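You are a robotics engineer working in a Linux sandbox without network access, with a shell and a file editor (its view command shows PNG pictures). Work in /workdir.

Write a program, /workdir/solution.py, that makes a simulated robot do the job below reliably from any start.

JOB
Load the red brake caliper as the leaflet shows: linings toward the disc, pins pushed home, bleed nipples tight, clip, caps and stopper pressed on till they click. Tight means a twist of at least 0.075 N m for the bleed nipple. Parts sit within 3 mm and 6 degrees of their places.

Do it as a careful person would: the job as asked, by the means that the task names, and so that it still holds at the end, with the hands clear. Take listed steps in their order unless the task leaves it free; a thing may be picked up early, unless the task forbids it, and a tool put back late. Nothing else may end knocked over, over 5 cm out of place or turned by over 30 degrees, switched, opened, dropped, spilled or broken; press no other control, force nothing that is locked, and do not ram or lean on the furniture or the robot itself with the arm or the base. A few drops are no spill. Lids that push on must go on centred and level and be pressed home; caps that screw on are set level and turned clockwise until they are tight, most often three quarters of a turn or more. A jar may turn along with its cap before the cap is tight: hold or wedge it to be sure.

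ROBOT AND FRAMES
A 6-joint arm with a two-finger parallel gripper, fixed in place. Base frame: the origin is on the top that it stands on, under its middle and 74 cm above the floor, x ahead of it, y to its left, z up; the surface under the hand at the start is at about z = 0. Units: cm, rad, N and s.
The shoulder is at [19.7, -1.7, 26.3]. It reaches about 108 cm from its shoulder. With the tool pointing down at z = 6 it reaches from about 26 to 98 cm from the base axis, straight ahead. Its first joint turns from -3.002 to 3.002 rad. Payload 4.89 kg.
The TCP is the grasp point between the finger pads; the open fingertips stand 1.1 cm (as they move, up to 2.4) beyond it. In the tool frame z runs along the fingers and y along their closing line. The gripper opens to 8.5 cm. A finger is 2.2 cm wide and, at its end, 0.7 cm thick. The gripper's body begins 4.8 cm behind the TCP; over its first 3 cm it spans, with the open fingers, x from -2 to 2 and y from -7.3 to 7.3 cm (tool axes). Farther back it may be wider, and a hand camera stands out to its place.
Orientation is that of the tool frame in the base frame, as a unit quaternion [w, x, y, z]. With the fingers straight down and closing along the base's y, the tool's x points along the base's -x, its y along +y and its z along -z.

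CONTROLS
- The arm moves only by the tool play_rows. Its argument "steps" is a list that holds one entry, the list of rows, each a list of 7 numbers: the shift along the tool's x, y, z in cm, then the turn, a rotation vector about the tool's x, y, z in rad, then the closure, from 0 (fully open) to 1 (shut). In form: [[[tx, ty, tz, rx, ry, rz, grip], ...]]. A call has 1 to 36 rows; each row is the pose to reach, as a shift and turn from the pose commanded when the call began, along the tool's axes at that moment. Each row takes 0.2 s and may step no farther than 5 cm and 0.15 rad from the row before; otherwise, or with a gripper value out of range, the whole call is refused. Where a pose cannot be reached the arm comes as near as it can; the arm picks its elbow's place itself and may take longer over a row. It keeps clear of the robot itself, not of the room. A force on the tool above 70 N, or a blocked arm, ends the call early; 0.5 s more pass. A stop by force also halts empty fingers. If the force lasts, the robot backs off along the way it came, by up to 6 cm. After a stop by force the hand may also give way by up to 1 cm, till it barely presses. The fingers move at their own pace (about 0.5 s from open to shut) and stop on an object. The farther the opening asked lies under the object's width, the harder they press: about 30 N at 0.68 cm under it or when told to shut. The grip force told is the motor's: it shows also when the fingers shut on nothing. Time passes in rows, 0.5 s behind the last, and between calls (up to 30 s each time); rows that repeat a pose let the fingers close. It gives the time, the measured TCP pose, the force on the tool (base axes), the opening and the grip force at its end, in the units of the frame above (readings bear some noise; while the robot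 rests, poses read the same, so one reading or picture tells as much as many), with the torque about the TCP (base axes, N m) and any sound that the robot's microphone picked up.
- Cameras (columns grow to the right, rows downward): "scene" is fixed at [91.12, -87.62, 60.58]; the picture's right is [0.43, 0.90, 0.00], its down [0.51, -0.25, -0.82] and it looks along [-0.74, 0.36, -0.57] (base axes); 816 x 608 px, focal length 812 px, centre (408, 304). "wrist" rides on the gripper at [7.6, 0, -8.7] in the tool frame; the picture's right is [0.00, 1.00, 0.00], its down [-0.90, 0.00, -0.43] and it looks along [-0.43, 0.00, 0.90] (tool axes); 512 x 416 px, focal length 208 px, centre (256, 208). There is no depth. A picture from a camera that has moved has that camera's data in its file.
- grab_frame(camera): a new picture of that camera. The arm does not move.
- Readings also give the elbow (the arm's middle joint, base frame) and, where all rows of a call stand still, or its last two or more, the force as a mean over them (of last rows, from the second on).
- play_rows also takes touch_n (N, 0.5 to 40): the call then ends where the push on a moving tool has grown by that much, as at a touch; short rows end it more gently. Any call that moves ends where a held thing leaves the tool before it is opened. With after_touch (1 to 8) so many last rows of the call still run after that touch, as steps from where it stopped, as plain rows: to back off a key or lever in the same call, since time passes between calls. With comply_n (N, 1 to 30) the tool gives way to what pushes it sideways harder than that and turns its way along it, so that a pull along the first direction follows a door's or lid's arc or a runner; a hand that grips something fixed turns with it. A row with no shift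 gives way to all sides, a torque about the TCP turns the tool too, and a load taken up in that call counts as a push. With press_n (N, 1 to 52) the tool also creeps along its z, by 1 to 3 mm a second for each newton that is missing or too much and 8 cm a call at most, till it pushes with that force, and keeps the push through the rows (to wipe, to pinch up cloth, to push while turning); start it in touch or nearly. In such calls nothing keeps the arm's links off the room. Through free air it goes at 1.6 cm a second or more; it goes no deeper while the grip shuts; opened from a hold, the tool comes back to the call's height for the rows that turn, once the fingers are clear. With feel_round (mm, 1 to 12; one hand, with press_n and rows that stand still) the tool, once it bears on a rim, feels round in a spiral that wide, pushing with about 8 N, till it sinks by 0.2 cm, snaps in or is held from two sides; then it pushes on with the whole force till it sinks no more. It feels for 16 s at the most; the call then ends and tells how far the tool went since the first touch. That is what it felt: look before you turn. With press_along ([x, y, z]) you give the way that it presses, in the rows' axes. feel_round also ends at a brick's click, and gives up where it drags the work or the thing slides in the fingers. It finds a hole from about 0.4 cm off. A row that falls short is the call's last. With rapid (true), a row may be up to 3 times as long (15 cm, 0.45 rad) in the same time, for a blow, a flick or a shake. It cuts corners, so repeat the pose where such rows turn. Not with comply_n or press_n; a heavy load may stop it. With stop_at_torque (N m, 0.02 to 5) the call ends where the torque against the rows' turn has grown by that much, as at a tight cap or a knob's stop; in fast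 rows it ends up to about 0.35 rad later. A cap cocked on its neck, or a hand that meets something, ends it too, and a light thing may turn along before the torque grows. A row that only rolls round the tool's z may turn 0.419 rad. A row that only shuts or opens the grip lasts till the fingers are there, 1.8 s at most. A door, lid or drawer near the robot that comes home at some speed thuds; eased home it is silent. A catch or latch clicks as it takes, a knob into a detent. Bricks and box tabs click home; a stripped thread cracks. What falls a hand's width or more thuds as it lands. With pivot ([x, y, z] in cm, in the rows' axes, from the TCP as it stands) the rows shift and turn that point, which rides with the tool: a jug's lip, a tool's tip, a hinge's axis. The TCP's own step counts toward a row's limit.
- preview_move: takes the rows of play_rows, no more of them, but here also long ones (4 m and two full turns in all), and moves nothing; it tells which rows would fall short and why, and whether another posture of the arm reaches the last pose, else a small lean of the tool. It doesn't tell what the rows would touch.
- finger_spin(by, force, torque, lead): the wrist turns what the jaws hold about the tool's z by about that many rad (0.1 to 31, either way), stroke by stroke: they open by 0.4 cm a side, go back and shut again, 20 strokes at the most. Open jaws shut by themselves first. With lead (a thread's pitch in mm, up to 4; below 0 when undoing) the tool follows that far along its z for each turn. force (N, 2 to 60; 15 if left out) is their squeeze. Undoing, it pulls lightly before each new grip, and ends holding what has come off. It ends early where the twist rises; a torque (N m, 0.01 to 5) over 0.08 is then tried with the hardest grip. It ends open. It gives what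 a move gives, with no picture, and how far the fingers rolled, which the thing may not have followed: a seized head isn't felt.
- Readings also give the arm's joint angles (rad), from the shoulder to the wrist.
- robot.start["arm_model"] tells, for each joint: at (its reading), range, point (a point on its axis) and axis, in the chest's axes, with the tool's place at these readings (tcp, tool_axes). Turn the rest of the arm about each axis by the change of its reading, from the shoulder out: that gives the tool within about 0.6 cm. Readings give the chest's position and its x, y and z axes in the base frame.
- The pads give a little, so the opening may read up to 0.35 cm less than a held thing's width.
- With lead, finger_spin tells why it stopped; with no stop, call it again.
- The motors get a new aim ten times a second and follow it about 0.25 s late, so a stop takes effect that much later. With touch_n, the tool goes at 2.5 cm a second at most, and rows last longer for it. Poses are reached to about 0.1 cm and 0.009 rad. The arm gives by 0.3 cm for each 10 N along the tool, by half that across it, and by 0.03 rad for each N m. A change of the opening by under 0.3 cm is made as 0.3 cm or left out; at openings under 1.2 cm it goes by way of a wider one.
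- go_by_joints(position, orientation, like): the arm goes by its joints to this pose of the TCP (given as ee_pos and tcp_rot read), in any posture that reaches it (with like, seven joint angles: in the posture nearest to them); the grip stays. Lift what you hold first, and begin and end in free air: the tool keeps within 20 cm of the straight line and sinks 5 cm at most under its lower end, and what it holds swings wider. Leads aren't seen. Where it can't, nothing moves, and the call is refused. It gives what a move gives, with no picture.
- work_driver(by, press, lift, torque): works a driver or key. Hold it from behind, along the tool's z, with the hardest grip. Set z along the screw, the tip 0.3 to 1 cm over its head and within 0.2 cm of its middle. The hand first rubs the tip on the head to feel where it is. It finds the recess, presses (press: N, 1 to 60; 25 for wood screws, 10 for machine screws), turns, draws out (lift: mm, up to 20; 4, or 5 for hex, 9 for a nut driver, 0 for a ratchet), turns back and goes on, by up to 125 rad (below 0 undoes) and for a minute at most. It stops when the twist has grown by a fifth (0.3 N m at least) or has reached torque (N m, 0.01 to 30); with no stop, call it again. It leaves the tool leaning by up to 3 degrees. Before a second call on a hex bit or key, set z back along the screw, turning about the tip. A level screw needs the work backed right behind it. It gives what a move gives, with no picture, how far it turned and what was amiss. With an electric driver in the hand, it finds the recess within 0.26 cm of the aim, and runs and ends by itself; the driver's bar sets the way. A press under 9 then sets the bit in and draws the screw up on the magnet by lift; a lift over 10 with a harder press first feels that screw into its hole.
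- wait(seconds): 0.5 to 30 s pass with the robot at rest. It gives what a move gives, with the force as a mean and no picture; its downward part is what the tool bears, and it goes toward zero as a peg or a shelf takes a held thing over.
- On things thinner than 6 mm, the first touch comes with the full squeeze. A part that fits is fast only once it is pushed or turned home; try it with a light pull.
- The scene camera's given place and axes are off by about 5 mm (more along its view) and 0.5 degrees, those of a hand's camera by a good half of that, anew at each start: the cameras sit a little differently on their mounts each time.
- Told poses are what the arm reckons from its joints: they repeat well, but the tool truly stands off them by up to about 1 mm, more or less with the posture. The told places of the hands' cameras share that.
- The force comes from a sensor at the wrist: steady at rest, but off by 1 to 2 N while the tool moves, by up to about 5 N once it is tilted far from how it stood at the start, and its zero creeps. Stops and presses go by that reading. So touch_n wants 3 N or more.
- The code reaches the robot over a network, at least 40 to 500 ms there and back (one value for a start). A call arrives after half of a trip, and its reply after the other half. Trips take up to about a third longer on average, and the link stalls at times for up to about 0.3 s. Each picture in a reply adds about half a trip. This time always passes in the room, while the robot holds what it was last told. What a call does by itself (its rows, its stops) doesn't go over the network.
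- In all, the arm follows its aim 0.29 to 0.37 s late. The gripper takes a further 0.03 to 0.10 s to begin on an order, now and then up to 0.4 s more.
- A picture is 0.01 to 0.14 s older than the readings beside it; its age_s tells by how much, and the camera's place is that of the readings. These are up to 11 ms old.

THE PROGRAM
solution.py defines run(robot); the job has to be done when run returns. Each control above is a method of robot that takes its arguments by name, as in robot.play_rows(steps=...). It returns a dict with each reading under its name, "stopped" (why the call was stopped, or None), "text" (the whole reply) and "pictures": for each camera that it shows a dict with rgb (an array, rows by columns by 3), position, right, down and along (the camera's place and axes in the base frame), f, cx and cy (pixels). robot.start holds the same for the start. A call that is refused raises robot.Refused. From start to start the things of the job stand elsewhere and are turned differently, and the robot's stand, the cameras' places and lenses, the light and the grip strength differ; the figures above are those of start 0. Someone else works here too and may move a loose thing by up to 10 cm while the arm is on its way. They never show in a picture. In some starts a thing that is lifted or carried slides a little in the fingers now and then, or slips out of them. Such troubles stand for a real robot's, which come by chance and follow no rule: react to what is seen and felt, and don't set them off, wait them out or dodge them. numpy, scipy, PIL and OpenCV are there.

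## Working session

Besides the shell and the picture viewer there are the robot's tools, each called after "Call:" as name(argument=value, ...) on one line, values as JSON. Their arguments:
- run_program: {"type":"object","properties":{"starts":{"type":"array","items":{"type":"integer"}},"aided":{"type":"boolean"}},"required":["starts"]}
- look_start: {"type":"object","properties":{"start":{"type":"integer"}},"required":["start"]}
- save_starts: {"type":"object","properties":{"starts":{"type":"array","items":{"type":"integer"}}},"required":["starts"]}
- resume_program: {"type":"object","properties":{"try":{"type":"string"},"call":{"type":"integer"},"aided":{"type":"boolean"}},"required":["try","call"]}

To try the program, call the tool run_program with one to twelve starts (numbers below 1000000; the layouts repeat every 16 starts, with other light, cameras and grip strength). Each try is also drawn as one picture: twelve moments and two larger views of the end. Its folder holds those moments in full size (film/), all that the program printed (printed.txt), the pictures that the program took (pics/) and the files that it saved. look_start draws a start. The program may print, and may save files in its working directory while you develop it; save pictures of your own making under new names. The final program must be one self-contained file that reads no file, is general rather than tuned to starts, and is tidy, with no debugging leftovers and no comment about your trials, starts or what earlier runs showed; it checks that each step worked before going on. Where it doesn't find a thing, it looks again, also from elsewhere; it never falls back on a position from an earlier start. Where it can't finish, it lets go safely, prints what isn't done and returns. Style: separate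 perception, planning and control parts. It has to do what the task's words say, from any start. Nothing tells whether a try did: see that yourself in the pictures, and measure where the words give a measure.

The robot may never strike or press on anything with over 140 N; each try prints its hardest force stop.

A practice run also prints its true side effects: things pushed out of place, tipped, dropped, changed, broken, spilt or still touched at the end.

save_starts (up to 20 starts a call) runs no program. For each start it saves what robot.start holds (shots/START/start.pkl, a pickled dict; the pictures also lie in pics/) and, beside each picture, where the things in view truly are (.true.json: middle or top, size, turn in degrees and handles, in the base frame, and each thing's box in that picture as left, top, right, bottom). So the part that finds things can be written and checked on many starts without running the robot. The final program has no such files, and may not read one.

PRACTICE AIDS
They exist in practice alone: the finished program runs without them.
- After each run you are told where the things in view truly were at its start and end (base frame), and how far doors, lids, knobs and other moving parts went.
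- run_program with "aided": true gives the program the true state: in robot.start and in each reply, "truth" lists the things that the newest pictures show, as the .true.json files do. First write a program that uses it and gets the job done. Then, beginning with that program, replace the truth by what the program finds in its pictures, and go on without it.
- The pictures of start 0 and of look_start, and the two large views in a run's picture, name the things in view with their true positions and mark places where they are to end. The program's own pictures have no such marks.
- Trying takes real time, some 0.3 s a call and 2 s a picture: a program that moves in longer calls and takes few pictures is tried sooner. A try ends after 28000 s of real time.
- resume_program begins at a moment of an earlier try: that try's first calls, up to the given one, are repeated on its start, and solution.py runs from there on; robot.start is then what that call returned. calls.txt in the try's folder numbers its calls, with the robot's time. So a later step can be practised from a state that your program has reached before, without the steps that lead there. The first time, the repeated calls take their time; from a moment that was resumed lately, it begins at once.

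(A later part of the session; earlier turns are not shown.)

```bash
cd /workdir; cat src/42_grips.py src/50_hand.py
```

```text
@dataclass
class Grasp:
    """How to take a part."""
    tool: np.ndarray
    held: np.ndarray            # the part's pose in the tool frame
    width: float
    opening: float

    def holds(self, opening):
        """Whether fingers that stop at an opening have the part between them."""
        slack = 0.04 * self.width
        return max(self.width - 0.5 - slack, 0.08) < opening < self.width + 0.35 + slack


@dataclass
class Place:
    """Where to let go of a part, and how to get it there."""
    pose: np.ndarray
    toll: float                 # the cost of what is left to do from there
    way: np.ndarray
    run_up: float               # from how far before it the part is moved by feel
    caught: float               # how far before it the part may come to a stop
    gap: float | None = None    # None where the part is only laid down for a better grip


class GripPlanner:
    """Chooses how to take a part so that it can be put in, by way of the table if need be."""
    NARROWNESS = np.array([np.inf, 6, 3, 1.2, 0.3, 0, 0])

    def __init__(self, planner, world, part):
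        self.planner, self.terrain, self.stores = planner, world.terrain(part), world.free_stores(part)
        self.kind, self.seat, self.way = kind, seat, way = part.kind, part.seat, part.way
        (self.grips, self.widths, flaws), self.stages = kind.grips, []
        self.flaws = flaws + 2.5 * (self.widths[:, None] == part.misses).sum(1)
        self.seats = [Place(shift(-gap * way) @ seat, 3 * (gap - kind.releases[0]), way,
                            kind.entry + 0.6 - gap, kind.caught - gap, gap) for gap in kind.releases]

    def crowding(self, terrain, tools, opening):
        """A cost for how close the hand comes to anything."""
        close, wide = hand_points(round(opening, 2))
        fingers = terrain.grade(tools, close, 0.07)
        cost, free = self.NARROWNESS[fingers], fingers > 0
        body = terrain.grade(tools[free], wide, 0.35)
        cost[free] += self.NARROWNESS[np.maximum(body - 1, np.minimum(body, 1))]
        return cost

    def strain(self, tools, level=1):
        """A cost for slanted poses, and for those at the end of the arm's reach."""
        cost = 0.6 * (tilt(tools) / (45 * DEG)) ** 2 + level * (tools[..., 2, 1] / 0.26) ** 2
        spare, _, links = self.planner.arm.posture(tools)
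        spare = np.minimum(spare, self.planner.arm.posture(shift(0, 0, 7) @ tools)[0])
        clear = self.terrain.above(links, self.terrain.arm_layer).min(-1) > 0
        cost += np.clip(2 - spare, 0, 2) + self.planner.distaste(tools)
        return np.where(clear & (spare > 0), cost, np.inf)

    def costs(self, grips, widths, pose, around=None):
        """Per grip and symmetry: the cost of holding the part at a pose, and the best opening.

        To take the part, the open fingers have to keep clear of the terrain `around` it.
        """
        terrain, level, plays = self.terrain, *((1, (0.7, 1.4)) if around else (4, (0.5,)))
        tools = pose @ self.kind.symmetries @ grips[:, None]
        costs, openings = np.full(tools.shape[:2], np.inf), np.zeros(tools.shape[:2])
        fair = (tilt(tools) < 66 * DEG) & (np.abs(tools[..., 2, 1]) < 0.6 / level)
        for width in np.unique(widths):
            tips = list(itertools.product((-1.1, 1.1), (-width / 2, width / 2), [fingertip(width)]))
            chosen = fair & (widths == width)[:, None]
            chosen[chosen] = terrain.grade(tools[chosen], np.array(tips), 0.07) > 0
            costs[chosen] = self.strain(tools[chosen], level)
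            chosen &= costs < np.inf
            choices = np.clip(width + np.array(plays), 1.3, OPEN)
            opened = np.array([self.crowding(around or terrain, tools[chosen], choice)
                               for choice in choices])
            costs[chosen] += np.maximum(self.crowding(terrain, tools[chosen], width), opened.min(0))
            openings[chosen] = choices[opened.argmin(0)]
        return costs, openings

    def free_spot(self):
        """A bare place on the table in front of the caliper."""
        spots = transform(self.terrain.bench, np.mgrid[-14:18, -20:-11, :1].reshape(3, -1).T)
        room = self.terrain.above(spots, -self.terrain.room(0))
        return spots[np.argmax(np.minimum(room, 7) - 0.03 * length(spots - origin(self.seat)))]

    def resting_places(self):
        """Where the part can be laid down: on the table, or on or in one of its racks."""
        kind, spot = self.kind, self.free_spot()
        poses = [shift(spot) @ turn(Z, heading) @ rest for rest in kind.rests
                 for heading in circle(1 if kind.turns > 2 and rest[2, 2] > 0.9 else 8)]
        poses += [self.terrain.bench @ perch for perch in kind.perches]
        return ([Place(pose, 0, -Z, 1.2, 1.1) for pose in poses]
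                + [Place(store, 0, -Z, 2.6, 0.9) for store in self.stores])

    def add_stages(self, ahead):
        """Adds resting places. Tells for each grip what then lies ahead of it at the least."""
        places = self.resting_places()
        places += [replace(place, pose=shift(0, 0, 0.5) @ place.pose, toll=1.5) for place in places]
        holds = np.array([self.costs(self.grips, self.widths, place.pose)[0].min(1)
                          for place in places])
        takes = np.tile(holds[:len(places) // 2], (2, 1)) + self.flaws
        for _ in range(3):
            tolls = (takes + ahead).min(1) + [4 + place.toll for place in places]
            ahead = np.minimum(ahead, (holds + tolls[:, None]).min(0))
        self.stages = [replace(place, toll=toll) for place, toll in zip(places, tolls)]
        return ahead

    def direct_costs(self):
        """For each grip, the cost of putting the part straight into its seat."""
        return np.min([self.costs(self.grips, self.widths, place.pose)[0].min(1) + place.toll
                       for place in self.seats], 0)

    def grasp(self, pose, around):
        """The best way to take the part from a pose, or None."""
        grips, widths, flaws = self.grips, self.widths, self.flaws
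        if self.kind.turns > 2:
            pose = pose @ turn(Z, np.arctan2(pose[2, 1], pose[2, 0]))
        costs, openings = self.costs(grips, widths, pose, around)
        first = costs.min(1) + flaws
        if first.min() == np.inf:
            return None
        ahead = self.direct_costs()
        if (first + ahead).min() > first.min() + (ahead + flaws).min() + 4:
            ahead = self.add_stages(ahead)
        best = np.argmin(first + ahead)
        if first[best] + ahead[best] == np.inf:
            return None
        turned = costs[best].argmin()
        return Grasp(pose @ self.kind.symmetries[turned] @ grips[best], inverse(grips[best]),
                     widths[best], openings[best, turned])

    def pulls(self, pose):
        """Shifts that bring the part to where it is easier to take, the best first."""
        terrain, feet = self.terrain, transform(pose, self.kind.shape.feet)
        ways = rotate(terrain.bench @ turn(Z, circle(16)), X)
        pulls = np.concatenate([size * ways for size in (2, 2 + 0.7 * self.kind.shape.radius)])
        paths = feet + np.linspace(0.2, 1, 5)[:, None, None, None] * pulls[:, None]
        jams = (terrain.above(paths, terrain.height) < -0.25).mean((0, 2))
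        rooms = terrain.above(paths[-1] * (1, 1, 0), -terrain.room(0)).clip(0, 2).mean(1)
        takes = [(self.costs(self.grips, self.widths, shift(pull) @ pose)[0].min(1) + self.flaws).min()
                 for pull in pulls]
        costs = (np.minimum(takes, 14) + 8 * jams ** 0.5 + 20 * jams - rooms
                 + 0.4 * length(origin(pose) + pulls - self.free_spot()))
        return pulls[np.argsort(costs)]

    def drag(self, pose, around):
        """A pose with the shut fingertips on top of the part, and the way to pull it."""
        top = origin(pose) - self.terrain.above(origin(pose), around.widened[1]) * Z
        leans = np.concatenate([turn(axis, np.arange(-60, 61, 15) * DEG) for axis in (X, Y)])
        tips = (upright(top, circle(16))[:, None] @ leans).reshape(-1, 4, 4)
        lowest = np.sign(tips[:, 2, :3].round(2)) * (1, 0.6, 0) - fingertip(0) * Z
        tools = np.concatenate([shift(0.3 * aside) @ tips @ shift(lowest) for aside in (0 * X, X, Y, -X, -Y)])
        for pull in self.pulls(pose)[:12]:
            costs = np.max([self.strain(moved, 0.2) + self.crowding(self.terrain, moved, 0)
                            for moved in shift(np.outer((0, 0.5, 1), pull))[:, None] @ tools], 0)
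            costs += np.repeat((0, 1, 1, 1, 1), len(tips))
            if costs.min() < np.inf:
                return tools[costs.argmin()], pull
        raise Trouble("found no way to take it")

    def place(self, grasp, places):
        """The best of some places for a part as it now sits in the hand, or None."""
        costs = np.array([self.costs(inverse(grasp.held)[None], np.array([grasp.width]),
                                     place.pose)[0][0] + place.toll for place in places])
        best, turned = np.unravel_index(costs.argmin(), costs.shape)
        if costs.min() == np.inf:
            return None
        return replace(places[best], pose=places[best].pose @ self.kind.symmetries[turned])

    def rest(self, grasp):
        """The best place to lay the part down as it now sits in the hand, or None."""
        if not self.stages:
            self.add_stages(self.direct_costs())
        return self.place(grasp, self.stages)

    def way_in(self, place):
        """The poses through which the part goes to a place, from where it can meet nothing."""
        gap, aside = self.kind.lead_in
        if place.gap is None or not aside:
            return [shift(-place.run_up * place.way) @ place.pose, place.pose]
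        across = self.terrain.bench[:3, 1]
        aside *= across * np.sign(origin(self.seat - self.terrain.bench) @ across)
        return [shift(aside - back * place.way) @ place.pose
                for back in (place.run_up, gap - place.gap)] + [place.pose]

    def offsets(self, way):
        """Sideways shifts to try where the part meets a rim, the smallest first."""
        across = np.array([np.cross(self.terrain.bench[:3, 0], way), self.terrain.bench[:3, 0]])
        return np.concatenate([radius * rotate(turn(Z, circle(count)), X)[:, :2] @ across
                               for radius, count in ((0, 1), (0.13, 6), (0.26, 10), (0.39, 12))])

    def easiest(self, tools, opening):
        """The least crowded and least strained of some tool poses."""
        costs = (self.strain(tools) + np.minimum(self.crowding(self.terrain, tools, opening), 50)
                 + 0.15 * self.planner.arm.posture(tools)[1] ** 2)
        if costs.min() == np.inf:
            raise Trouble(f"cannot reach the {self.kind.name}")
        return tools[costs.argmin()]

    def over(self, point, opening):
        """A pose from straight above, with the fingertips at a point."""
        tools = self.terrain.bench[:3, :3] @ upright((0, 0, 0), circle(24))[:, :3, :3]
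        return self.easiest(rigid(tools, point) @ shift(0, 0, -fingertip(opening)), opening)

    def poke(self):
        """The pose in which the shut fingers touch the part when it is home."""
        crown = origin(self.seat @ shift(0, 0, self.kind.crown))
        if self.way[2] < -0.5:
            return self.over(crown, 0)
        heading = np.arctan2(self.way[1], self.way[0])
        return self.easiest(upright(crown - 1.1 * self.way + (fingertip(0) - 0.7) * Z,
                                    heading + circle(2)), 0)


# ======================================================================================
# Control
# ======================================================================================

def tool_pose(reply):
    return rigid(Rotation.from_quat(np.roll(reply["tcp_rot"], -1)).as_matrix(), reply["ee_pos"])


class Hand:
    """Sends motions to the robot and keeps its latest readings."""

    def __init__(self, robot):
        self.robot, self.clicks, self.laden = robot, 0, False
        self._read(robot.start)
        self.aim, self.asked, self.unloaded = self.pose, min(self.opening, OPEN), self.force

    def _read(self, reply):
        self.pose, self.opening = tool_pose(reply), reply["opening"]
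        self.force, self.stopped = np.array(reply["ft_force"]), reply["stopped"]
        self.joints = np.array(reply["joint angles"])
        self.clicks += any(word in str(reply.get("heard")) for word in ("snap", "click"))
        self.short = any(key.startswith("out of reach") for key in reply)

    def _call(self, control, **arguments):
        try:
            reply = getattr(self.robot, control)(**arguments)
        except self.robot.Refused as refusal:
            raise Trouble(f"the robot refused a move: {refusal}") from None
        self._read(reply)
        if self.laden and "left the tool" in str(self.stopped):
            self.aim = self.pose
            raise Slipped("it slipped out of the fingers")
        return reply

    def body(self):
        return Body(gripper(round(min(self.opening, OPEN), 1)), self.pose)

    def picture(self, camera):
        return self.robot.grab_frame(camera=camera)["pictures"][camera]

    def play(self, path, **options):
        """Follows a path. Tells whether it got to the end of it."""
        path, closure = np.array(path), float(np.clip(1 - self.asked / OPEN, 0, 1))
        while len(path):
            rows = untwist(inverse(self.aim) @ path[:36])
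            count = np.argmax(np.r_[length(rows[:, 3:]) > 2.6, True])
            self._call("play_rows", steps=[[row + [closure] for row in rows[:count].tolist()]],
                       **options)
            if "on the row's line" in str(self.stopped):
                way = unit(origin(path[count - 1] - self.aim))
                self.aim = shift(way * dot(origin(self.pose - self.aim), way)) @ self.aim
                return False
            if self.stopped or self.short:
                self.aim = self.pose
                return False
            self.aim, path = path[count - 1], path[count:]
        return True

    def glide(self, goal, stride=1.0, **options):
        """Moves along a straight line. Tells whether it got there."""
        step = untwist(inverse(self.aim) @ goal)
        count = int(max(length(step[:3]) / stride, length(step[3:]) / 0.1)) + 1
        return self.play(self.aim @ twist(np.linspace(0, step, count + 1)[1:]), **options)

    def hop(self, pose, joints):
        """Goes to a pose by the joints, in the posture nearest to the given one."""
        orientation = np.roll(Rotation.from_matrix(pose[:3, :3]).as_quat(), 1)
        self._call("go_by_joints", position=origin(pose).tolist(),
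                   orientation=orientation.tolist(), like=joints.tolist())
        self.aim = self.pose
        if self.stopped:
            raise Trouble(f"the arm was stopped on its way: {self.stopped}")

    def set_opening(self, opening):
        if opening != self.asked:
            self.asked, self.laden = opening, False
            self.play([self.aim])

    def squeeze(self, width):
        """Grips hard. Wide jaws are not told to shut, lest their tips run on into the table."""
        self.set_opening(width - 1.1 if width > 3 else 0)
        self.laden = True

    def note_free_air(self):
        """Zeroes the force, and draws the aim, which every stop blurs, toward the measured pose."""
        self.aim = self.aim @ twist(0.25 * untwist(inverse(self.aim) @ self.pose))
        self.unloaded = self.force

    def resistance(self, way):
        return dot(self.unloaded - self.force, way)

    def sideways_push(self, way):
        return length(np.cross(self.unloaded - self.force, way))

    def advance(self, goal, limit=4, stride=0.15):
        """Moves straight on till something resists with that force. Tells whether nothing did."""
        way = unit(origin(goal) - origin(self.aim))
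        for _ in range(8):
            if self.glide(goal, stride, touch_n=limit) and self.resistance(way) < limit:
                return True
            if self.short or "blocked" in str(self.stopped):
                self.glide(shift(-0.5 * way) @ self.aim)
                raise Trouble("the arm did not get to its place")
            ahead = dot(origin(goal) - origin(self.aim), way)
            self.glide(shift(min(0.1 + 0.04 * limit, ahead) * way) @ self.aim, 0.15)
            if self.resistance(way) > 0.8 * limit:
                break
        self.ease_off(way)
        return False

    def press(self, way, force):
        """Pushes on till it clicks or the force is reached. Tells how far it then had got."""
        clicks = self.clicks
        for _ in range(force // 3 + 8):
            if self.clicks > clicks or self.resistance(way) > force:
                break
            self.glide(shift(0.18 * way) @ self.aim, 0.1)
        deepest = self.pose
        self.ease_off(way)
        return deepest

    def ease_off(self, way):
        """Takes back as much of the aim as the arm has not been able to follow."""
        lag = max(dot(origin(self.aim) - origin(self.pose), way), 0)
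        self.glide(shift(-lag * way) @ self.aim, 0.3)

    def spin(self, angle, torque):
        """Screws in what lies between the jaws. Tells whether the torque came, and after how far."""
        reply = self._call("finger_spin", by=angle, force=15, torque=torque, lead=1.0)
        self.aim, self.asked = self.pose, self.opening
        return "rose to the torque" in str(self.stopped), abs(reply.get("fingers rolled", 0))
```

```bash
cd /workdir; cat src/52_scout.py src/54_job.py; cat dev/dv.py dev/chaos.py
```

```text
class Scout:
    """Moves the hand through free air and keeps the world up to date with its camera."""
    # Heading and pitch in degrees, and distance, of the views that calibrate the camera.
    ROUND_THE_CALIPER = ((-140, 0, 20), (-90, -18, 21), (-90, 25, 19), (0, -15, 22), (0, 45, 22),
                         (90, 45, 21), (120, 10, 20))
    SURE, LIKELY = 0.3, 0.18

    def __init__(self, hand, planner):
        self.hand, self.planner, self.world = hand, planner, None

    def travel(self, goal, terrain, load=None):
        """Goes to a pose through free air."""
        hand = self.hand
        for _ in range(3):
            routes = self.planner.routes(terrain, hand.aim, goal, round(hand.opening, 1), load)
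            path = next(routes, None)
            if path is None:
                break
            if hand.play(path):
                hand.note_free_air()
                return
            if hand.stopped:
                raise Trouble(f"the arm was stopped on its way: {hand.stopped}")
            hand.glide(shift(0, 0, 4) @ hand.pose, 2)
        self.planner.shunned.append(goal)
        raise Trouble("the arm did not get to its place")

    def lack_of_room(self):
        """How far the hand has to rise till it can open and shut without touching anything."""
        terrain, tools = self.world.terrain(), self.hand.aim[None]
        return 1.5 - min(self.planner.headroom(terrain, tools, opening)[0]
                         for opening in (0, 4.5, OPEN))

    def hover(self, tool, opening):
        """Takes the empty hand to a pose, with the fingers set to an opening."""
        lacking = self.lack_of_room()
        if lacking > 0.7:
            self.hand.glide(shift(0, 0, lacking) @ self.hand.aim, 3)
        self.hand.set_opening(opening)
        self.travel(tool, self.world.terrain())

    def withdraw(self):
        """Lifts the hand clear of the work, as far as the arm can."""
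        with suppress(Trouble):
            self.hand.glide(shift(0, 0, max(25 - self.hand.aim[2, 3], 0)) @ self.hand.aim, 3)

    def view(self):
        hand, world = self.hand.body(), self.world
        return View(self.hand.picture("wrist"), [hand], world.mount, world.table)

    def side_view(self):
        hand, first = self.hand.body(), self.world.overview
        return View(self.hand.picture("scene"), [hand], inverse(first.told) @ first.camera,
                    first.table)

    def tour(self, tools, terrain):
        """Pictures from those of the poses that can be reached."""
        views = []
        self.hand.set_opening(OPEN)
        for tool in tools:
            try:
                self.travel(tool, terrain)
            except Trouble:
                if self.hand.stopped:
                    raise
            else:
                views.append(self.view())
        if not views:
            raise Lost("found no place to look from")
        return views

    def look_at(self, spots, heights, count, part=None):
        """Pictures of some spots, or of the part that they outline."""
        terrain, cover = self.world.terrain(), self.world.terrain(part)
        spots = spots + np.maximum(0.5 - cover.above(spots, cover.height), 0)[:, None] * Z
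        return self.tour(self.planner.viewpoints(terrain, cover, self.hand.pose, spots, heights,
                                                 count, part is not None), terrain)

    def close_ups(self, part, count=3):
        corners = transform(part.pose, part.shape.corners)
        octants = rotate(part.pose, np.array(list(itertools.product((-1, 1), repeat=3))))
        spots = np.r_[corners[np.argmax(corners @ octants.T, 0)], [origin(part.pose)]]
        return self.look_at(spots, np.array([11.5, 14, 17, 21]) + 0.8 * part.shape.radius, count,
                            part)

    def sweep(self, frame, reach, heights, count):
        """Pictures of the table within some reach to each side of a frame."""
        grid = np.mgrid[-1:1:17j, -1:1:13j, :1].reshape(3, -1).T * (*reach, 0)
        spots = transform(frame, grid)
        return self.look_at(spots[within_bounds(self.world.bodies(), spots)], heights, count)

    def unfold(self):
        """Brings the arm into its working posture, by moves that the robot finds clear."""
        try:
            for joints in self.planner.arm.unfolding(self.hand.joints):
                self.hand.hop(self.planner.arm.tool(joints), joints)
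        except Trouble as trouble:
            raise Trouble(f"the arm cannot get clear of its mast: {trouble}") from None

    def glimpses(self):
        """Pictures in which to seek the bench: from where the arm is, then from all round."""
        hand = self.hand
        for lookout in (None, *self.planner.lookouts(hand.pose)):
            if lookout is not None:
                hand.glide(shift(0, 0, lookout[2, 3] - hand.aim[2, 3]) @ hand.aim, 4)
                hand.play(self.planner.line(hand.aim, lookout))
            yield from (View(hand.picture(camera)) for camera in ("scene", "wrist"))

    def round_the_caliper(self, pose):
        """Pictures of a supposed caliper from above and, if it is there, from close by."""
        self.world = World(pose)
        above = self.planner.aimed(pose @ shift(0, 0, 4), -90, 25, 38)
        top, = self.tour([shift(0, 0, max(32 - above[2, 3], 0)) @ above], self.world.terrain())
        pose, rating = spot_bench(top)
        if rating < self.SURE:
            raise Lost("the caliper is not there")
        self.world.place_bench(pose)
        terrain = self.world.terrain()
        tools = np.array([self.planner.aimed(pose @ shift(0, 0, 4), *outlook)
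                          for outlook in self.ROUND_THE_CALIPER])
        return self.tour(tools[self.planner.allows(terrain, tools)], terrain) + [top]

    def find_bench(self):
        """Finds the caliper and fits both cameras to it. Gives the pictures taken of it."""
        overview = View(self.hand.picture("scene"))
        for glimpse in self.glimpses():
            pose, rating = spot_bench(glimpse)
            try:
                views = self.round_the_caliper(pose) if rating > self.SURE else []
            except Lost:
                continue
            if views and self.world.learn_bench(views) > 0.35:
                self.world.learn_scene(overview)
                return views
        raise Trouble("cannot find the caliper")

    def survey(self):
        """Learns where the bench, the leaflet and the loose parts are."""
        views, world = self.find_bench(), self.world
        views += self.sweep(world.bench.pose @ shift(3, -1.5, 0), (30, 19.5), (22, 28), 8)
        world.leaflet = Body(LEAFLET, spot_leaflet(views, world.bench))
        for part in sorted(world.parts, key=lambda part: part.shape is CAP):
            if part.pose is None:
                part.pose = next((pose for pose, _ in world.candidates(part, views, 5)), None)

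    def confirm(self, part):
        """Fits a part anew to close-ups of its last known place. Tells how sure that is."""
        try:
            pose, rating = self.world.fit_lying(part, self.close_ups(part))
        except Lost:
            return 0
        if rating > 0:
            part.pose = pose
        return rating

    def guesses(self, part):
        """Poses that a part may have: its last one, those round about, then those anywhere."""
        bench, sweeps = self.world.bench.pose, []
        if part.pose is not None:
            sweeps.append((rigid(bench[:3, :3], origin(part.pose) * (1, 1, 0)), (12, 12), (20, 26), 4))
            yield part.pose
        sweeps += [(bench @ shift(1, -5, 0), (41, 30), (22, 28), 12),
                   (bench @ shift(3, -1.5, 0), (32, 21), (16, 19), 14)]
        for sweep in sweeps:
            views = self.sweep(*sweep)
            fits = self.world.candidates(part, views, 4 + len(views) // 2)
            yield from (pose for pose, _ in fits[:3])

    def locate(self, part):
        """Finds a part's exact pose, wherever it has got to."""
        fits = []
        for part.pose in self.guesses(part):
            rating = self.confirm(part)
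            doubt = 0.06 * sum(length(origin(part.pose) - spot) < 2 for spot in part.letdowns)
            if rating - doubt > self.SURE:
                return
            if rating > self.LIKELY:
                fits.append((rating - doubt, part.pose))
        part.pose = max(fits, key=lambda fit: fit[0], default=(0, None))[1]
        if part.pose is None:
            raise Lost("cannot find it")


class Fitting:
    """The work of getting one part into its seat."""
    TORQUE = 0.18

    def __init__(self, scout, part):
        self.scout, self.hand, self.world = scout, scout.hand, scout.world
        self.part, self.kind, self.seat = part, part.kind, part.seat
        self.way, self.grasp = part.way, None
        self.patience = 24      # how many more steps may be spent on the part
        self.fumbles = 0        # how often in a row it could not be taken
        self.pushes = 0         # how often it was pushed or turned since it was put in

    def planner(self):
        return GripPlanner(self.scout.planner, self.world, self.part)

    def carry_out(self):
        """Takes one step after the other with the part, till it is home."""
        self.part.done = False
        while self.patience > 0:
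            self.patience -= 1
            try:
                self.step()
            except Lost:
                break
            except Trouble as trouble:
                print(f"{self.kind.name}: {trouble}")
            finally:
                with suppress(Trouble):
                    self.let_go()
            if self.part.done:
                return
        raise Trouble(f"could not fit the {self.kind.name}")

    def step(self):
        """A part that is captive in the caliper is checked by touch, any other by sight as well."""
        part = self.part
        if not (self.kind.captive and part.gap() < np.inf and (part.fast or self.pushes < 2)):
            self.scout.locate(part)
        if part.fast and part.gap() < (0.6 if self.pushes > 1 else 0.3):
            part.done = True
        elif part.gap() == np.inf or self.pushes > 2 and not part.fast:
            self.transfer()
        else:
            self.drive_home()

    def transfer(self):
        """Takes the part to its seat, or lays it down if it needs another grip or another look."""
        planner, part, around = self.planner(), self.part, self.world.terrain()
        grasp, balked = planner.grasp(part.pose, around), self.pushes > 1
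        part.fast, self.pushes = False, 0
        part.letdowns.append(origin(part.pose))
        if part.gap() == np.inf and (grasp is None or self.fumbles > 1):
            self.drag(*planner.drag(part.pose, around))
            return
        if grasp is None:
            raise Trouble("found no way to take it out")
        self.take(grasp)
        part.letdowns.pop()
        places = planner.seats + planner.stages
        if balked or not self.deliver(planner, lambda: planner.place(grasp, places)):
            self.scout.planner.shunned.append(grasp.tool)
            if not any(self.deliver(planner, lambda: planner.rest(grasp)) for _ in range(2)):
                self.set_down(planner)

    def drag(self, tool, pull):
        """Draws the part under the fingertips to where the fingers can get round it."""
        hand, self.fumbles = self.hand, 0
        self.scout.hover(shift(0, 0, 3) @ tool, 0)
        self.scout.planner.shunned.append(tool)
        if hand.advance(shift(0, 0, -0.6) @ tool):
            raise Trouble("it has been moved")
        hand.glide(shift(0, 0, -0.2) @ hand.aim)
        hand.glide(shift(pull) @ hand.aim, 0.3, touch_n=20)
        self.part.pose = shift(0.5 * pull) @ self.part.pose

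    def deliver(self, planner, choose):
        """Carries the part to the place chosen for its present hold. Tells whether it is there."""
        for _ in range(4):
            place = choose()
            if place is None:
                return False
            before = planner.way_in(place)[0] @ inverse(self.grasp.held)
            if not self.carry(shift(0, 0, 1.5) @ before, planner.terrain):
                return False
            if self.check_hold() < 0.25:
                break
        if self.insert(planner, place):
            return True
        if place.gap is None:
            self.scout.planner.shunned.append(place.pose @ inverse(self.grasp.held))
        self.patience -= 2
        return False

    def carry(self, tool, terrain):
        """Moves the hand with the part through free air. Tells whether it got there."""
        try:
            self.scout.travel(tool, terrain, Body(self.kind.shape, self.grasp.held))
        except Slipped:
            raise
        except Trouble:
            return False
        return True

    def set_down(self, planner):
        """Lowers the part, turned as it is, till it touches: on a bare spot if it can get there."""
        hand = self.hand
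        self.carry(shift(planner.free_spot() + 9 * Z - origin(hand.aim @ self.grasp.held)) @ hand.aim,
                   planner.terrain)
        hand.advance(shift(0, 0, -hand.aim[2, 3]) @ hand.aim, 5, 0.4)

    def take(self, grasp):
        hand, part, terrain = self.hand, self.part, self.world.terrain()
        lacking = 1 - self.scout.planner.headroom(terrain, grasp.tool[None], grasp.opening)[0]
        self.scout.hover(shift(0, 0, max(lacking, 2)) @ grasp.tool, grasp.opening)
        tried_here = any(length(origin(part.pose) - spot) < 0.3 for spot in part.letdowns[:-1])
        if not tried_here and self.world.has_moved(part, self.scout.view()):
            raise Trouble("it has been moved")
        self.fumbles += 1
        self.lower(grasp.tool)
        if part.shape is SHIM and grasp.width > 1:
            self.graze(grasp)
        hand.squeeze(grasp.width)
        self.grasp = grasp
        if not grasp.holds(hand.opening):
            self.scout.planner.shunned.append(grasp.tool)
            part.misses.append(grasp.width)
            raise Trouble("the fingers missed it")
        grasp.held = shift(dot(origin(grasp.tool - hand.pose), hand.pose[:3, :3].T) * (1, 0, 1)
                           ) @ grasp.held
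        out = 2.5 * Z if part.gap() == np.inf else (part.gap() - self.kind.entry - 1) * self.way
        if not hand.advance(shift(out) @ hand.aim, 12, 0.4):
            raise Trouble("it is stuck")
        self.check_hold()
        self.fumbles = 0

    def graze(self, grasp):
        """Sets the hand so high that its fingertips, which advance as they shut, just touch down."""
        hand, advance = self.hand, fingertip(grasp.width) - fingertip(grasp.opening)
        hand.advance(shift(0, 0, -advance - 0.4) @ grasp.tool, 3, 0.08)
        hand.glide(shift(0, 0, advance * np.cos(tilt(hand.aim))) @ hand.aim)

    def lower(self, tool):
        """Lowers the empty hand to a pose beside the part."""
        hand = self.hand
        with suppress(Trouble):
            if hand.advance(shift(0, 0, 1.5) @ tool, 5, 0.4):
                if hand.advance(tool) or hand.pose[2, 3] < tool[2, 3] + 0.12:
                    return
        self.scout.planner.shunned.append(tool)
        raise Trouble("the hand met something")

    def check_hold(self):
        """Measures how the part sits in the fingers. Tells how far it has moved there."""
        hand, grasp, part = self.hand, self.grasp, self.part
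        part.pose = before = hand.pose @ grasp.held
        if hand.opening < grasp.width and not grasp.holds(hand.opening):
            raise Slipped("it is no longer in the fingers")
        if part.shape is SHIM and grasp.width < 1:      # it stands edge-on to the wrist camera
            return 0
        views = [self.scout.view()] + [self.scout.side_view() for _ in range(self.kind.captive)]
        part.pose, _ = self.world.fit_held(part, views, hand.pose, grasp)
        grasp.held = inverse(hand.pose) @ part.pose
        return length(transform(part.pose, part.shape.corners)
                      - transform(before, part.shape.corners)).max()

    def insert(self, planner, place):
        """Feels the part into a place, as far as the fingers can take it. Tells whether it went."""
        hand, kind, way, clicks = self.hand, self.kind, place.way, self.hand.clicks
        before, *goals = planner.way_in(place) @ inverse(self.grasp.held)
        if not hand.advance(before, 5, 0.4):
            return False
        aside, snug = np.zeros(3), place.gap is None or not kind.captive
        for goal in goals:
            for aside in aside + planner.offsets(way):
                last = hand.aim
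                hand.glide(shift(aside - dot(origin(goal - last), way) * way) @ goal, 0.15)
                if snug and hand.sideways_push(way) > 7:
                    hand.glide(shift(0.25 * way) @ last, 0.15)
                    break
                free = hand.advance(shift(aside) @ goal, kind.nudge)
                if free or dot(origin(goals[-1] - hand.pose), way) < place.caught:
                    break
                hand.glide(shift(-0.25 * way) @ hand.aim)
            else:
                hand.advance(shift(aside) @ before, 12, 0.4)
                return False
        if kind.clicks and place.gap == 0 and tilt(hand.pose) < 20 * DEG:
            hand.press(way, kind.push)
        self.part.fast = hand.clicks > clicks
        return True

    def let_go(self):
        """Opens the fingers, if they hold the part, and lifts the hand clear."""
        hand, grasp, part = self.hand, self.grasp, self.part
        if grasp is not None:
            part.pose, self.grasp = hand.pose @ grasp.held, None
            if part.gap() == np.inf:
                part.pose = self.world.fallen(part)
            hand.set_opening(float(np.clip(max(grasp.width, hand.opening) + 0.5, 1.3, OPEN)))
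        lacking = 0 if part.done else self.scout.lack_of_room()
        clear = shift(0, 0, lacking) @ hand.aim
        for opening in (hand.asked, hand.asked + 0.6, hand.asked + 1.5, 0) if lacking > 0 else ():
            hand.set_opening(min(opening, OPEN))
            if hand.advance(clear, 12, 0.4):
                break

    def drive_home(self):
        planner, self.pushes = self.planner(), self.pushes + 1
        if self.kind.shape is NIPPLE:
            self.screw(planner.over(origin(self.seat) - 0.1 * Z, 2.6))
        else:
            self.poke(planner.poke())

    def poke(self, tool):
        """Pushes the part home with the shut fingers, and feels how far in it is."""
        hand, part, clicks = self.hand, self.part, self.hand.clicks
        before = shift(-(part.gap() + 0.8) * self.way) @ tool
        self.scout.hover(shift(0, 0, 2) @ before, 0)
        if not hand.advance(before, 5, 0.4) and self.way[2] > -0.5:
            part.pose = shift(-1.5 * self.way) @ part.pose
            raise Trouble("the fingers met something")
        if hand.advance(shift(0.6 * self.way) @ tool) and hand.clicks == clicks:
            part.pose = None
            raise Trouble("it is not in its seat")
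        gap = dot(origin(tool - hand.press(self.way, self.kind.push)), self.way)
        hand.glide(shift(-0.5 * self.way) @ hand.aim)
        part.pose = shift(-max(gap, 0) * self.way) @ self.seat
        part.fast = hand.clicks > clicks or gap < 0.15

    def screw(self, tool):
        """Turns the nipple till it is tight, and till it stays so at a second try."""
        hand = self.hand
        self.scout.hover(shift(0, 0, 3.5) @ tool, 2.6)
        self.lower(tool)
        for _ in range(8):
            tight, rolled = hand.spin(2 * np.pi, self.TORQUE)
            self.part.fast = tight and rolled < 0.5
            if self.part.fast:
                return
            hand.glide(rigid(hand.aim[:3, :3], origin(tool)))
        raise Trouble("it does not come tight")


def run(robot):
    """Fits the parts in the leaflet's order, then looks the uppermost ones over once more."""
    scout = Scout(Hand(robot), Planner(robot.start))
    try:
        scout.unfold()
        scout.survey()
        parts = scout.world.parts
        for part in parts + [part for part in parts if part.kind.clicks]:
            Fitting(scout, part).carry_out()
    except Exception as trouble:
        parts = scout.world.parts if scout.world else [Part(kind) for kind in KINDS]
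        print(f"Stopped: {trouble}. Not done:",
              ", ".join(part.kind.name for part in parts if not part.done))
    scout.withdraw()
"""dev helpers: load the source parts into one namespace"""
import glob,os,pickle,sys,time
import numpy as np,cv2
np.set_printoptions(precision=3,suppress=True,linewidth=170)
for _f in sorted(glob.glob('/workdir/src/*.py')): exec(compile(open(_f).read(),_f,'exec'))
if os.path.exists('/workdir/tmp/v.png'): os.remove('/workdir/tmp/v.png')
def show(ims,cols,name='/workdir/tmp/v.png'):
    h=max(i.shape[0] for i in ims);w=max(i.shape[1] for i in ims)
    ims=[cv2.copyMakeBorder(i,0,h-i.shape[0],0,w-i.shape[1],0) for i in ims]
    while len(ims)%cols: ims.append(ims[0]*0)
    cv2.imwrite(name,np.vstack([np.hstack(ims[i:i+cols]) for i in range(0,len(ims),cols)]))
def bgr(rgb,gamma=.7): return (255*(np.asarray(rgb)[...,::-1]/255.).clip(0,1)**gamma).astype('u1').copy()
def label(im,t): cv2.putText(im,str(t),(3,14),0,.5,(0,255,255),1); return im
def records(run):
    f=open(f'/workdir/runs/{run}/rec.pkl','rb'); out=[]
    while True:
        try: out.append(pickle.load(f))
        except (EOFError,pickle.UnpicklingError): return out
DATA=[f'011_start{k}' for k in (32,33,34,35,36,37,38,39,40,42,43)]+[f'013_start{k}' for k in range(44,49)]
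def true_bench(T):
    pins=[t for t in T if t['name']=='pad pin']; yaw=pins[0]['yaw']*DEG
    B=turn(Z,yaw); O=np.mean(np.unique([t['centre'] for t in pins],axis=0),0)-B[:3,:3]@[16.81,6.4,0]; O[2]=0; return shift(O)@B
def load(run,mount=np.eye(4)):
    R=records(run); st=R[0][2]; V=[]; last=st
    for n,k,o in R[1:]:
        if isinstance(o,str): continue
        if 'ee_pos' in o: last=o
        if n=='grab_frame' and 'wrist' in o['pictures']:
            v=View(o['pictures']['wrist'],[Body(gripper(round(min(last['opening'],8.5),1)),tool_pose(last))],mount); v.tag=k['tag']; v.truth=o.get('truth'); v.tool=tool_pose(last); V.append(v)
    return st,V
def wire(im,view,body,col=(0,255,0),s=1,off=(0,0)):
    e=body.shape.edges; eye=transform(inverse(body.pose),origin(view.camera)[None])[0]
    a,b=(dot(e[:,k:k+3],eye-e[:,:3])>0 for k in(6,9)); e=e[(a!=b)|(a&(e[:,13]>0))]; e=e[~self_hidden(body.shape,eye,e[:,:3])]
    p,d=view.project(transform(body.pose,e[:,:3]))
    for q in ((p[d>1]+.5-off)*s-.5): cv2.circle(im,tuple(np.round(q*8).astype(int)),5,col,-1,cv2.LINE_AA,3)
    return im
def crop(view,c,half,size=200,bodies=(),gamma=.7,img=None):
    p,d=view.project(np.array(c)); h=int(half*view.focal/max(d,3))+1; x,y=np.round(p).astype(int)-h; s=size/(2*h)
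    im=cv2.warpAffine(bgr(view.rgb,gamma) if img is None else img,np.array([[s,0,(.5-x)*s-.5],[0,s,(.5-y)*s-.5]]),(size,size),flags=cv2.INTER_CUBIC)
    for b in bodies: wire(im,view,b,s=s,off=(x,y))
    return im
SH={'dust cap':CAP,'bleed nipple':NIPPLE,'spring clip':CLIP,'port stopper':STOPPER,'caliper pad':PAD,'pad shim':SHIM,'pad pin':PIN}
def setup(run):
    m,P=pickle.load(open('/workdir/tmp/cal.pkl','rb'))[run]; st,V=load(run,m); B=P
    fixed=[Body(BENCH,P)]+[Body(PAD,B@shift(-18.5,v,4.05)) for v in(-4.1,.7)]+[Body(SHIM,B@shift(-18.5,v,4.6)) for v in(5.7,9.9)]+[Body(PIN,B@shift(u,6.4,2.3)@turn(X,np.pi/2)) for u in(15,18.6)]
    tb=table_colour([copy.copy(v).expect(fixed) for v in V if v.tag in('top','cal')],B)
    for v in V: v.table=tb
    return st,V,B,fixed
def fits(run):
    f=open(f'/workdir/runs/{run}/fits.pkl','rb'); out=[]
    while True:
        try: out.append(pickle.load(f))
        except (EOFError,pickle.UnpicklingError): return out
class Try:
    def __init__(s,run): s.run=run; s.R=records(run); s.F=fits(run)
    def view(s,i,w):
        last=next(o for n,k,o in s.R[i::-1] if not isinstance(o,str) and 'ee_pos' in o); o=s.R[i][2]
        cam,=o['pictures']; v=View(o['pictures'][cam],[Body(gripper(round(min(last['opening'],8.5),1)),tool_pose(last))],*((w.mount,w.table) if cam=='wrist' else w.scene)); v.truth=o.get('truth'); v.tool=tool_pose(last); return v
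    def case(s,n,name=None):
        return s.open(next(f for f in s.F if f[1]>=n and name in(None,f[0])))
    def open(s,f):
        name,n,st,ip,ids,a,o=f; w=World(st['bench']); w.leaflet=Body(LEAFLET,st['leaf']); w.mount,w.table,w.scene=st['mount'],st['table'],st.get('scene')
        for p,q in zip(w.parts,st['parts']): p.pose=q
        return w,w.parts[ip],[s.view(i,w) for i in ids],a,o
def evim(win,shape): return (127+127*np.max(evidence(win,[s.material for s in shape.solids]),0)).astype('u1')[...,None].repeat(3,2)

import os as _os
_seed=int(_os.getcwd().split('start')[-1]) if 'start' in _os.getcwd() else int(abs(_t.time()*1e3))%1000
_dice=np.random.default_rng(_seed+int(open('/workdir/tmp/chaos.txt').read().split()[0])); _dropped=set(); _CH=open('/workdir/tmp/chaos.txt').read().split()
_carry=Fitting.carry
def _drop(f,tool,terrain):
    i=f.world.parts.index(f.part)
    if i in _dropped or f.kind.name.split()[-1] not in _CH: return _carry(f,tool,terrain)
    _dropped.add(i); h=f.hand
    path=next(f.scout.planner.routes(terrain,h.aim,tool,round(h.opening,1),Body(f.kind.shape,f.grasp.held)))
    path=path[:max(int(len(path)*_dice.uniform(.05,.85)),2)]
    h.play(path); g=h.aim@twist(np.r_[0,0,-1,_dice.normal(size=3)*.12]); h.glide(g)
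    log(' ',_R.n,'CHAOS',f.kind.name,_b3(h.pose@f.grasp.held)); h.set_opening(OPEN); f.grasp=None
    raise Slipped('chaos')
Fitting.carry=_drop
def _run(robot):
    sc=Scout(Hand(robot),Planner(robot.start)); sc.unfold(); sc.survey(); log('seed',_seed)
    for p in [p for p in sc.world.parts if p.kind.name.split()[-1] in _CH]:
        try: Fitting(sc,p).carry_out()
        except Trouble as e: print('GAVE UP',e); break
    sc.withdraw()
```

```bash
cd /workdir; cat dev/trace.py dev/rec.py dev/ed.py; ls runs | tr '\n' ' '; ls dev
```

```text
_NAMES={'pad':'caliper pad','shim':'pad shim','pin':'pad pin','clip':'spring clip','bleed nipple':'bleed nipple','cap':'dust cap','stopper':'port stopper'}
_R=None; _W=None; _fits=None; _TB=None
def print(*a):
    import sys,traceback
    if sys.exc_info()[0] and not isinstance(sys.exc_info()[1],Trouble): log('CRASH',traceback.format_exc())
    log('!!',_R.n,*a)
def _b3(p): return origin(inverse(_W.bench.pose)@p)
def _truth(part,pose,far=99):
    c=[t for t in _R.truth or [] if t['name']==_NAMES[part.kind.name]]
    if not c or _TB is None or pose is None: return ''
    d=[origin(inverse(_TB)@shift(t['centre']))-_b3(pose) for t in c]; i=np.argmin(length(np.array(d)))
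    return f'truth-est {d[i]} t{c[i].get("tilt",0)}'+' far'*bool(length(d[i])>far)
def _wrap(cls,name,after):
    f=getattr(cls,name)
    def g(self,*a,**k):
        try: o=f(self,*a,**k)
        except Trouble as e:
            if cls is not Hand: log(' ',_R.n,name,'raised',e)
            raise
        after(self,o,*a,**k); return o
    setattr(cls,name,g)
def _state(w): return dict(bench=w.bench.pose,leaf=w.leaflet.pose,mount=w.mount,table=w.table,scene=w.overview and (inverse(w.overview.told)@w.overview.camera,w.overview.table),parts=[p.pose for p in w.parts])
def _fit(name):
    def after(w,o,part,views,*a):
        ids=[v.id for v in (views if isinstance(views,list) else [views])]
        _pk.dump((name,_R.n,_state(w),w.parts.index(part),ids,[getattr(x,'__dict__',x) for x in a],o),_fits); _fits.flush()
        if name=='candidates': log(' ',_R.n,name,part.kind.name,*['%s %.2f'%(_b3(p).round(1),r) for p,r in o[:4]]); return
        if o[0] is None: log(' ',_R.n,name,None); return
        d=untwist(inverse(part.pose)@o[0]) if part.pose is not None else np.zeros(6)
        (name!='fit_held' or length(d)>1e-4 or 'far' in _truth(part,o[0],.3)) and log(' ',_R.n,name,part.kind.name,_b3(o[0]),'z',(inverse(w.bench.pose)@o[0])[:3,2],'r=%s'%(o[1] and round(float(o[1]),2)),'moved %.2f %.0fdeg'%(length(d[:3]),length(d[3:] if part.kind.turns<3 else d[3:5])/DEG),_truth(part,o[0]))
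    _wrap(World,name,after)
for _n in('candidates','fit_lying','fit_held'): _fit(_n)
def _viewed(s,v): v.id=_R.n
_wrap(Scout,'view',_viewed)
def _learned(w,o,views):
    global _W,_TB
    _W=w; log('bench',origin(w.bench.pose),'agree %.2f'%o,len(views),'mount',untwist(w.mount))
    pins=[t for t in _R.start.get('truth') or [] if t['name']=='pad pin']
    if pins:
        B=turn(Z,pins[0]['yaw']*DEG); O=np.mean(np.unique([t['centre'] for t in pins],axis=0),0)-B[:3,:3]@[16.81,6.4,0]; O[2]=0; _TB=shift(O)@B
_wrap(World,'learn_bench',_learned)
def _hs(h): return '%s F%s w%.2f'%(_b3(h.pose) if _W else '',(h.force-h.unloaded).round(1),h.opening)
_wrap(Hand,'advance',lambda h,o,goal,*a:o or log('   ',_R.n,'blocked %.2f before'%length(origin(goal-h.pose)),_hs(h)))
_wrap(Hand,'press',lambda h,o,*a:log('   ',_R.n,'press',_b3(o),'clicks',h.clicks))
_wrap(Hand,'spin',lambda h,o,*a:log('   ',_R.n,'spin',o,_hs(h),h.stopped))
_wrap(Hand,'play',lambda h,o,*a,**k:(h.short and log('   ',_R.n,'SHORT',_hs(h),[v[:150] for k,v in _R.last.items() if k.startswith('out of')]),_R.last.get('heard') and log('   ',_R.n,'heard',_R.last['heard'])))
_wrap(GripPlanner,'grasp',lambda p,g,*a:log(' ',_R.n,'grasp',g and '%s tilt %.0f w%.1f o%.1f'%(_b3(g.tool),tilt(g.tool)/DEG,g.width,g.opening),'stages' if p.stages else ''))
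_wrap(GripPlanner,'place',lambda p,o,g,*a:log(' ',_R.n,'place',o and '%s gap %s tilt %.0f'%(_b3(o.pose),o.gap,tilt(o.pose@inverse(g.held))/DEG),'w%.2f'%_R.last['opening']))
_wrap(Fitting,'carry_out',lambda f,o:log('HOME',f.kind.name,_R.n,'t=%.0f'%_R.last['clock'],'gap %.2f'%f.part.gap()))
_wrap(Fitting,'poke',lambda f,o,t:log(' ',_R.n,'poke',_b3(t),f.part.fast,'gap %.2f'%f.part.gap()))
_wrap(Scout,'survey',lambda s,o:log('surveyed',_R.n,'t=%.0f'%_R.last['clock'],'leaflet',untwist(inverse(_W.bench.pose)@_W.leaflet.pose)[[0,1,5]]))
_wrap(Scout,'side_view',_viewed)
_run=run
def run(robot):
    global _R,_fits
    _R=Rec(robot); _fits=open('fits.pkl','wb')
    try: _run(_R)
    except Cap: log('CRASH cap')
    except Exception:
        import traceback; log('CRASH',traceback.format_exc())
    log('END',_R.n,'t=%.0f'%_R.last['clock'],'cpu %.0f'%_t.process_time(),'rss',__import__('resource').getrusage(0).ru_maxrss//1024)
_wrap(GripPlanner,'drag',lambda p,o,*a:log(' ',_R.n,'DRAG',_b3(o[0]),'tilt %.0f'%(tilt(o[0])/DEG),rotate(inverse(_W.bench.pose),o[1])))
_wrap(Fitting,'graze',lambda f,o,g:log(' ',_R.n,'graze %.2f'%(f.hand.pose[2,3]-g.tool[2,3])))
_wrap(Fitting,'set_down',lambda f,o,p:log(' ',_R.n,'SET_DOWN'))

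# ---------------- dev only ----------------
import pickle as _pk, builtins as _b, time as _t
np.set_printoptions(precision=2,suppress=True,linewidth=190)
def log(*a):
    with open('log.txt','a') as f: _b.print(*a,file=f)
class Cap(BaseException): pass
class Rec:
    def __init__(s,r):
        s.r=r; s.start=r.start; s.Refused=r.Refused; s.f=open('rec.pkl','wb'); _pk.dump(('start',{},r.start),s.f); s.n=0; s.tag=''; s.last=r.start; s.truth=r.start.get('truth')
    def __getattr__(s,name):
        def call(**kw):
            s.n+=1
            if s.n>1300: raise Cap()
            try: o=getattr(s.r,name)(**kw)
            except s.Refused as e:
                _pk.dump((name,dict(kw,tag=s.tag),str(e)),s.f); s.f.flush(); raise
            _pk.dump((name,dict(kw,tag=s.tag),dict(o)),s.f); s.f.flush()
            if 'clock' in o: s.last=o
            if o.get('truth') is not None: s.truth=o['truth']
            return o
        return call
"""sub(file, old, new): exact single replacement in src"""
def sub(f,a,b):
    import glob
    f=glob.glob(f'/workdir/src/{f}*')[0] if '/' not in f else f
    s=open(f).read(); assert s.count(a)==1,(f,s.count(a),a[:60]); open(f,'w').write(s.replace(a,b))
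def between(f,a,b,new):
    import glob
    f=glob.glob(f'/workdir/src/{f}*')[0] if '/' not in f else f
    s=open(f).read(); assert s.count(a)==1,(f,s.count(a),a[:60]); i=s.index(a); j=s.index(b,i+1) if b else len(s); open(f,'w').write(s[:i]+new+s[j:])
002_start1 003_start2 004_start2 005_start2 006_start18 006_start2 006_start3 006_start5 006_start6 006_start7 007_start3 008_start2 009_start3 010_start3 011_start32 011_start33 011_start34 011_start35 011_start36 011_start37 011_start38 011_start39 011_start40 011_start41 011_start42 011_start43 013_start41 013_start44 013_start45 013_start46 013_start47 013_start48 014_start41 014_start57 015_start41 015_start57 016_start32 016_start33 016_start37 016_start38 017_start2 017_start3 017_start5 017_start7 018_start2 018_start3 018_start5 018_start7 019_start0 019_start1 019_start2 019_start3 019_start4 019_start6 019_start7 019_start8 020_start0 020_start1 020_start2 020_start3 020_start4 020_start6 020_start7 020_start8 021_start0 021_start1 021_start10 021_start11 021_start13 021_start2 021_start3 021_start4 021_start5 021_start6 021_start7 021_start8 022_start41 022_start57 023_start57 024_start41 024_start57 025_start57 026_start0 026_start1 026_start11 026_start12 026_start14 026_start15 026_start4 026_start41 026_start5 026_start6 026_start64 026_start9 027_start5 028_start0 028_start1 028_start10 028_start2 028_start3 028_start5 028_start6 028_start8 029_start2 030_start0 030_start1 030_start10 030_start12 030_start3 030_start5 030_start6 030_start8 _e.py
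_t.py
ba.py
calls.py
chaos.py
dv.py
e1.py
e2.py
e3.py
e4.py
e5.py
e6.py
e7.py
e8.py
e9.py
ed.py
fake.py
lay.py
lg.sh
lib0.py
meas.py
mont.py
rec.py
rect.py
replay.py
resume.py
sm.sh
sm2.py
t1.py
t_big.py
t_cal.py
t_case.py
t_col.py
t_edge.py
t_find.py
t_habit.py
t_hold.py
t_loc.py
t_mod.py
t_none.py
t_plan.py
t_scene.py
t_shim.py
t_slide.py
t_track.py
t_v.py
t_where.py
texts.py
trace.py
vf.py
vh.py
```

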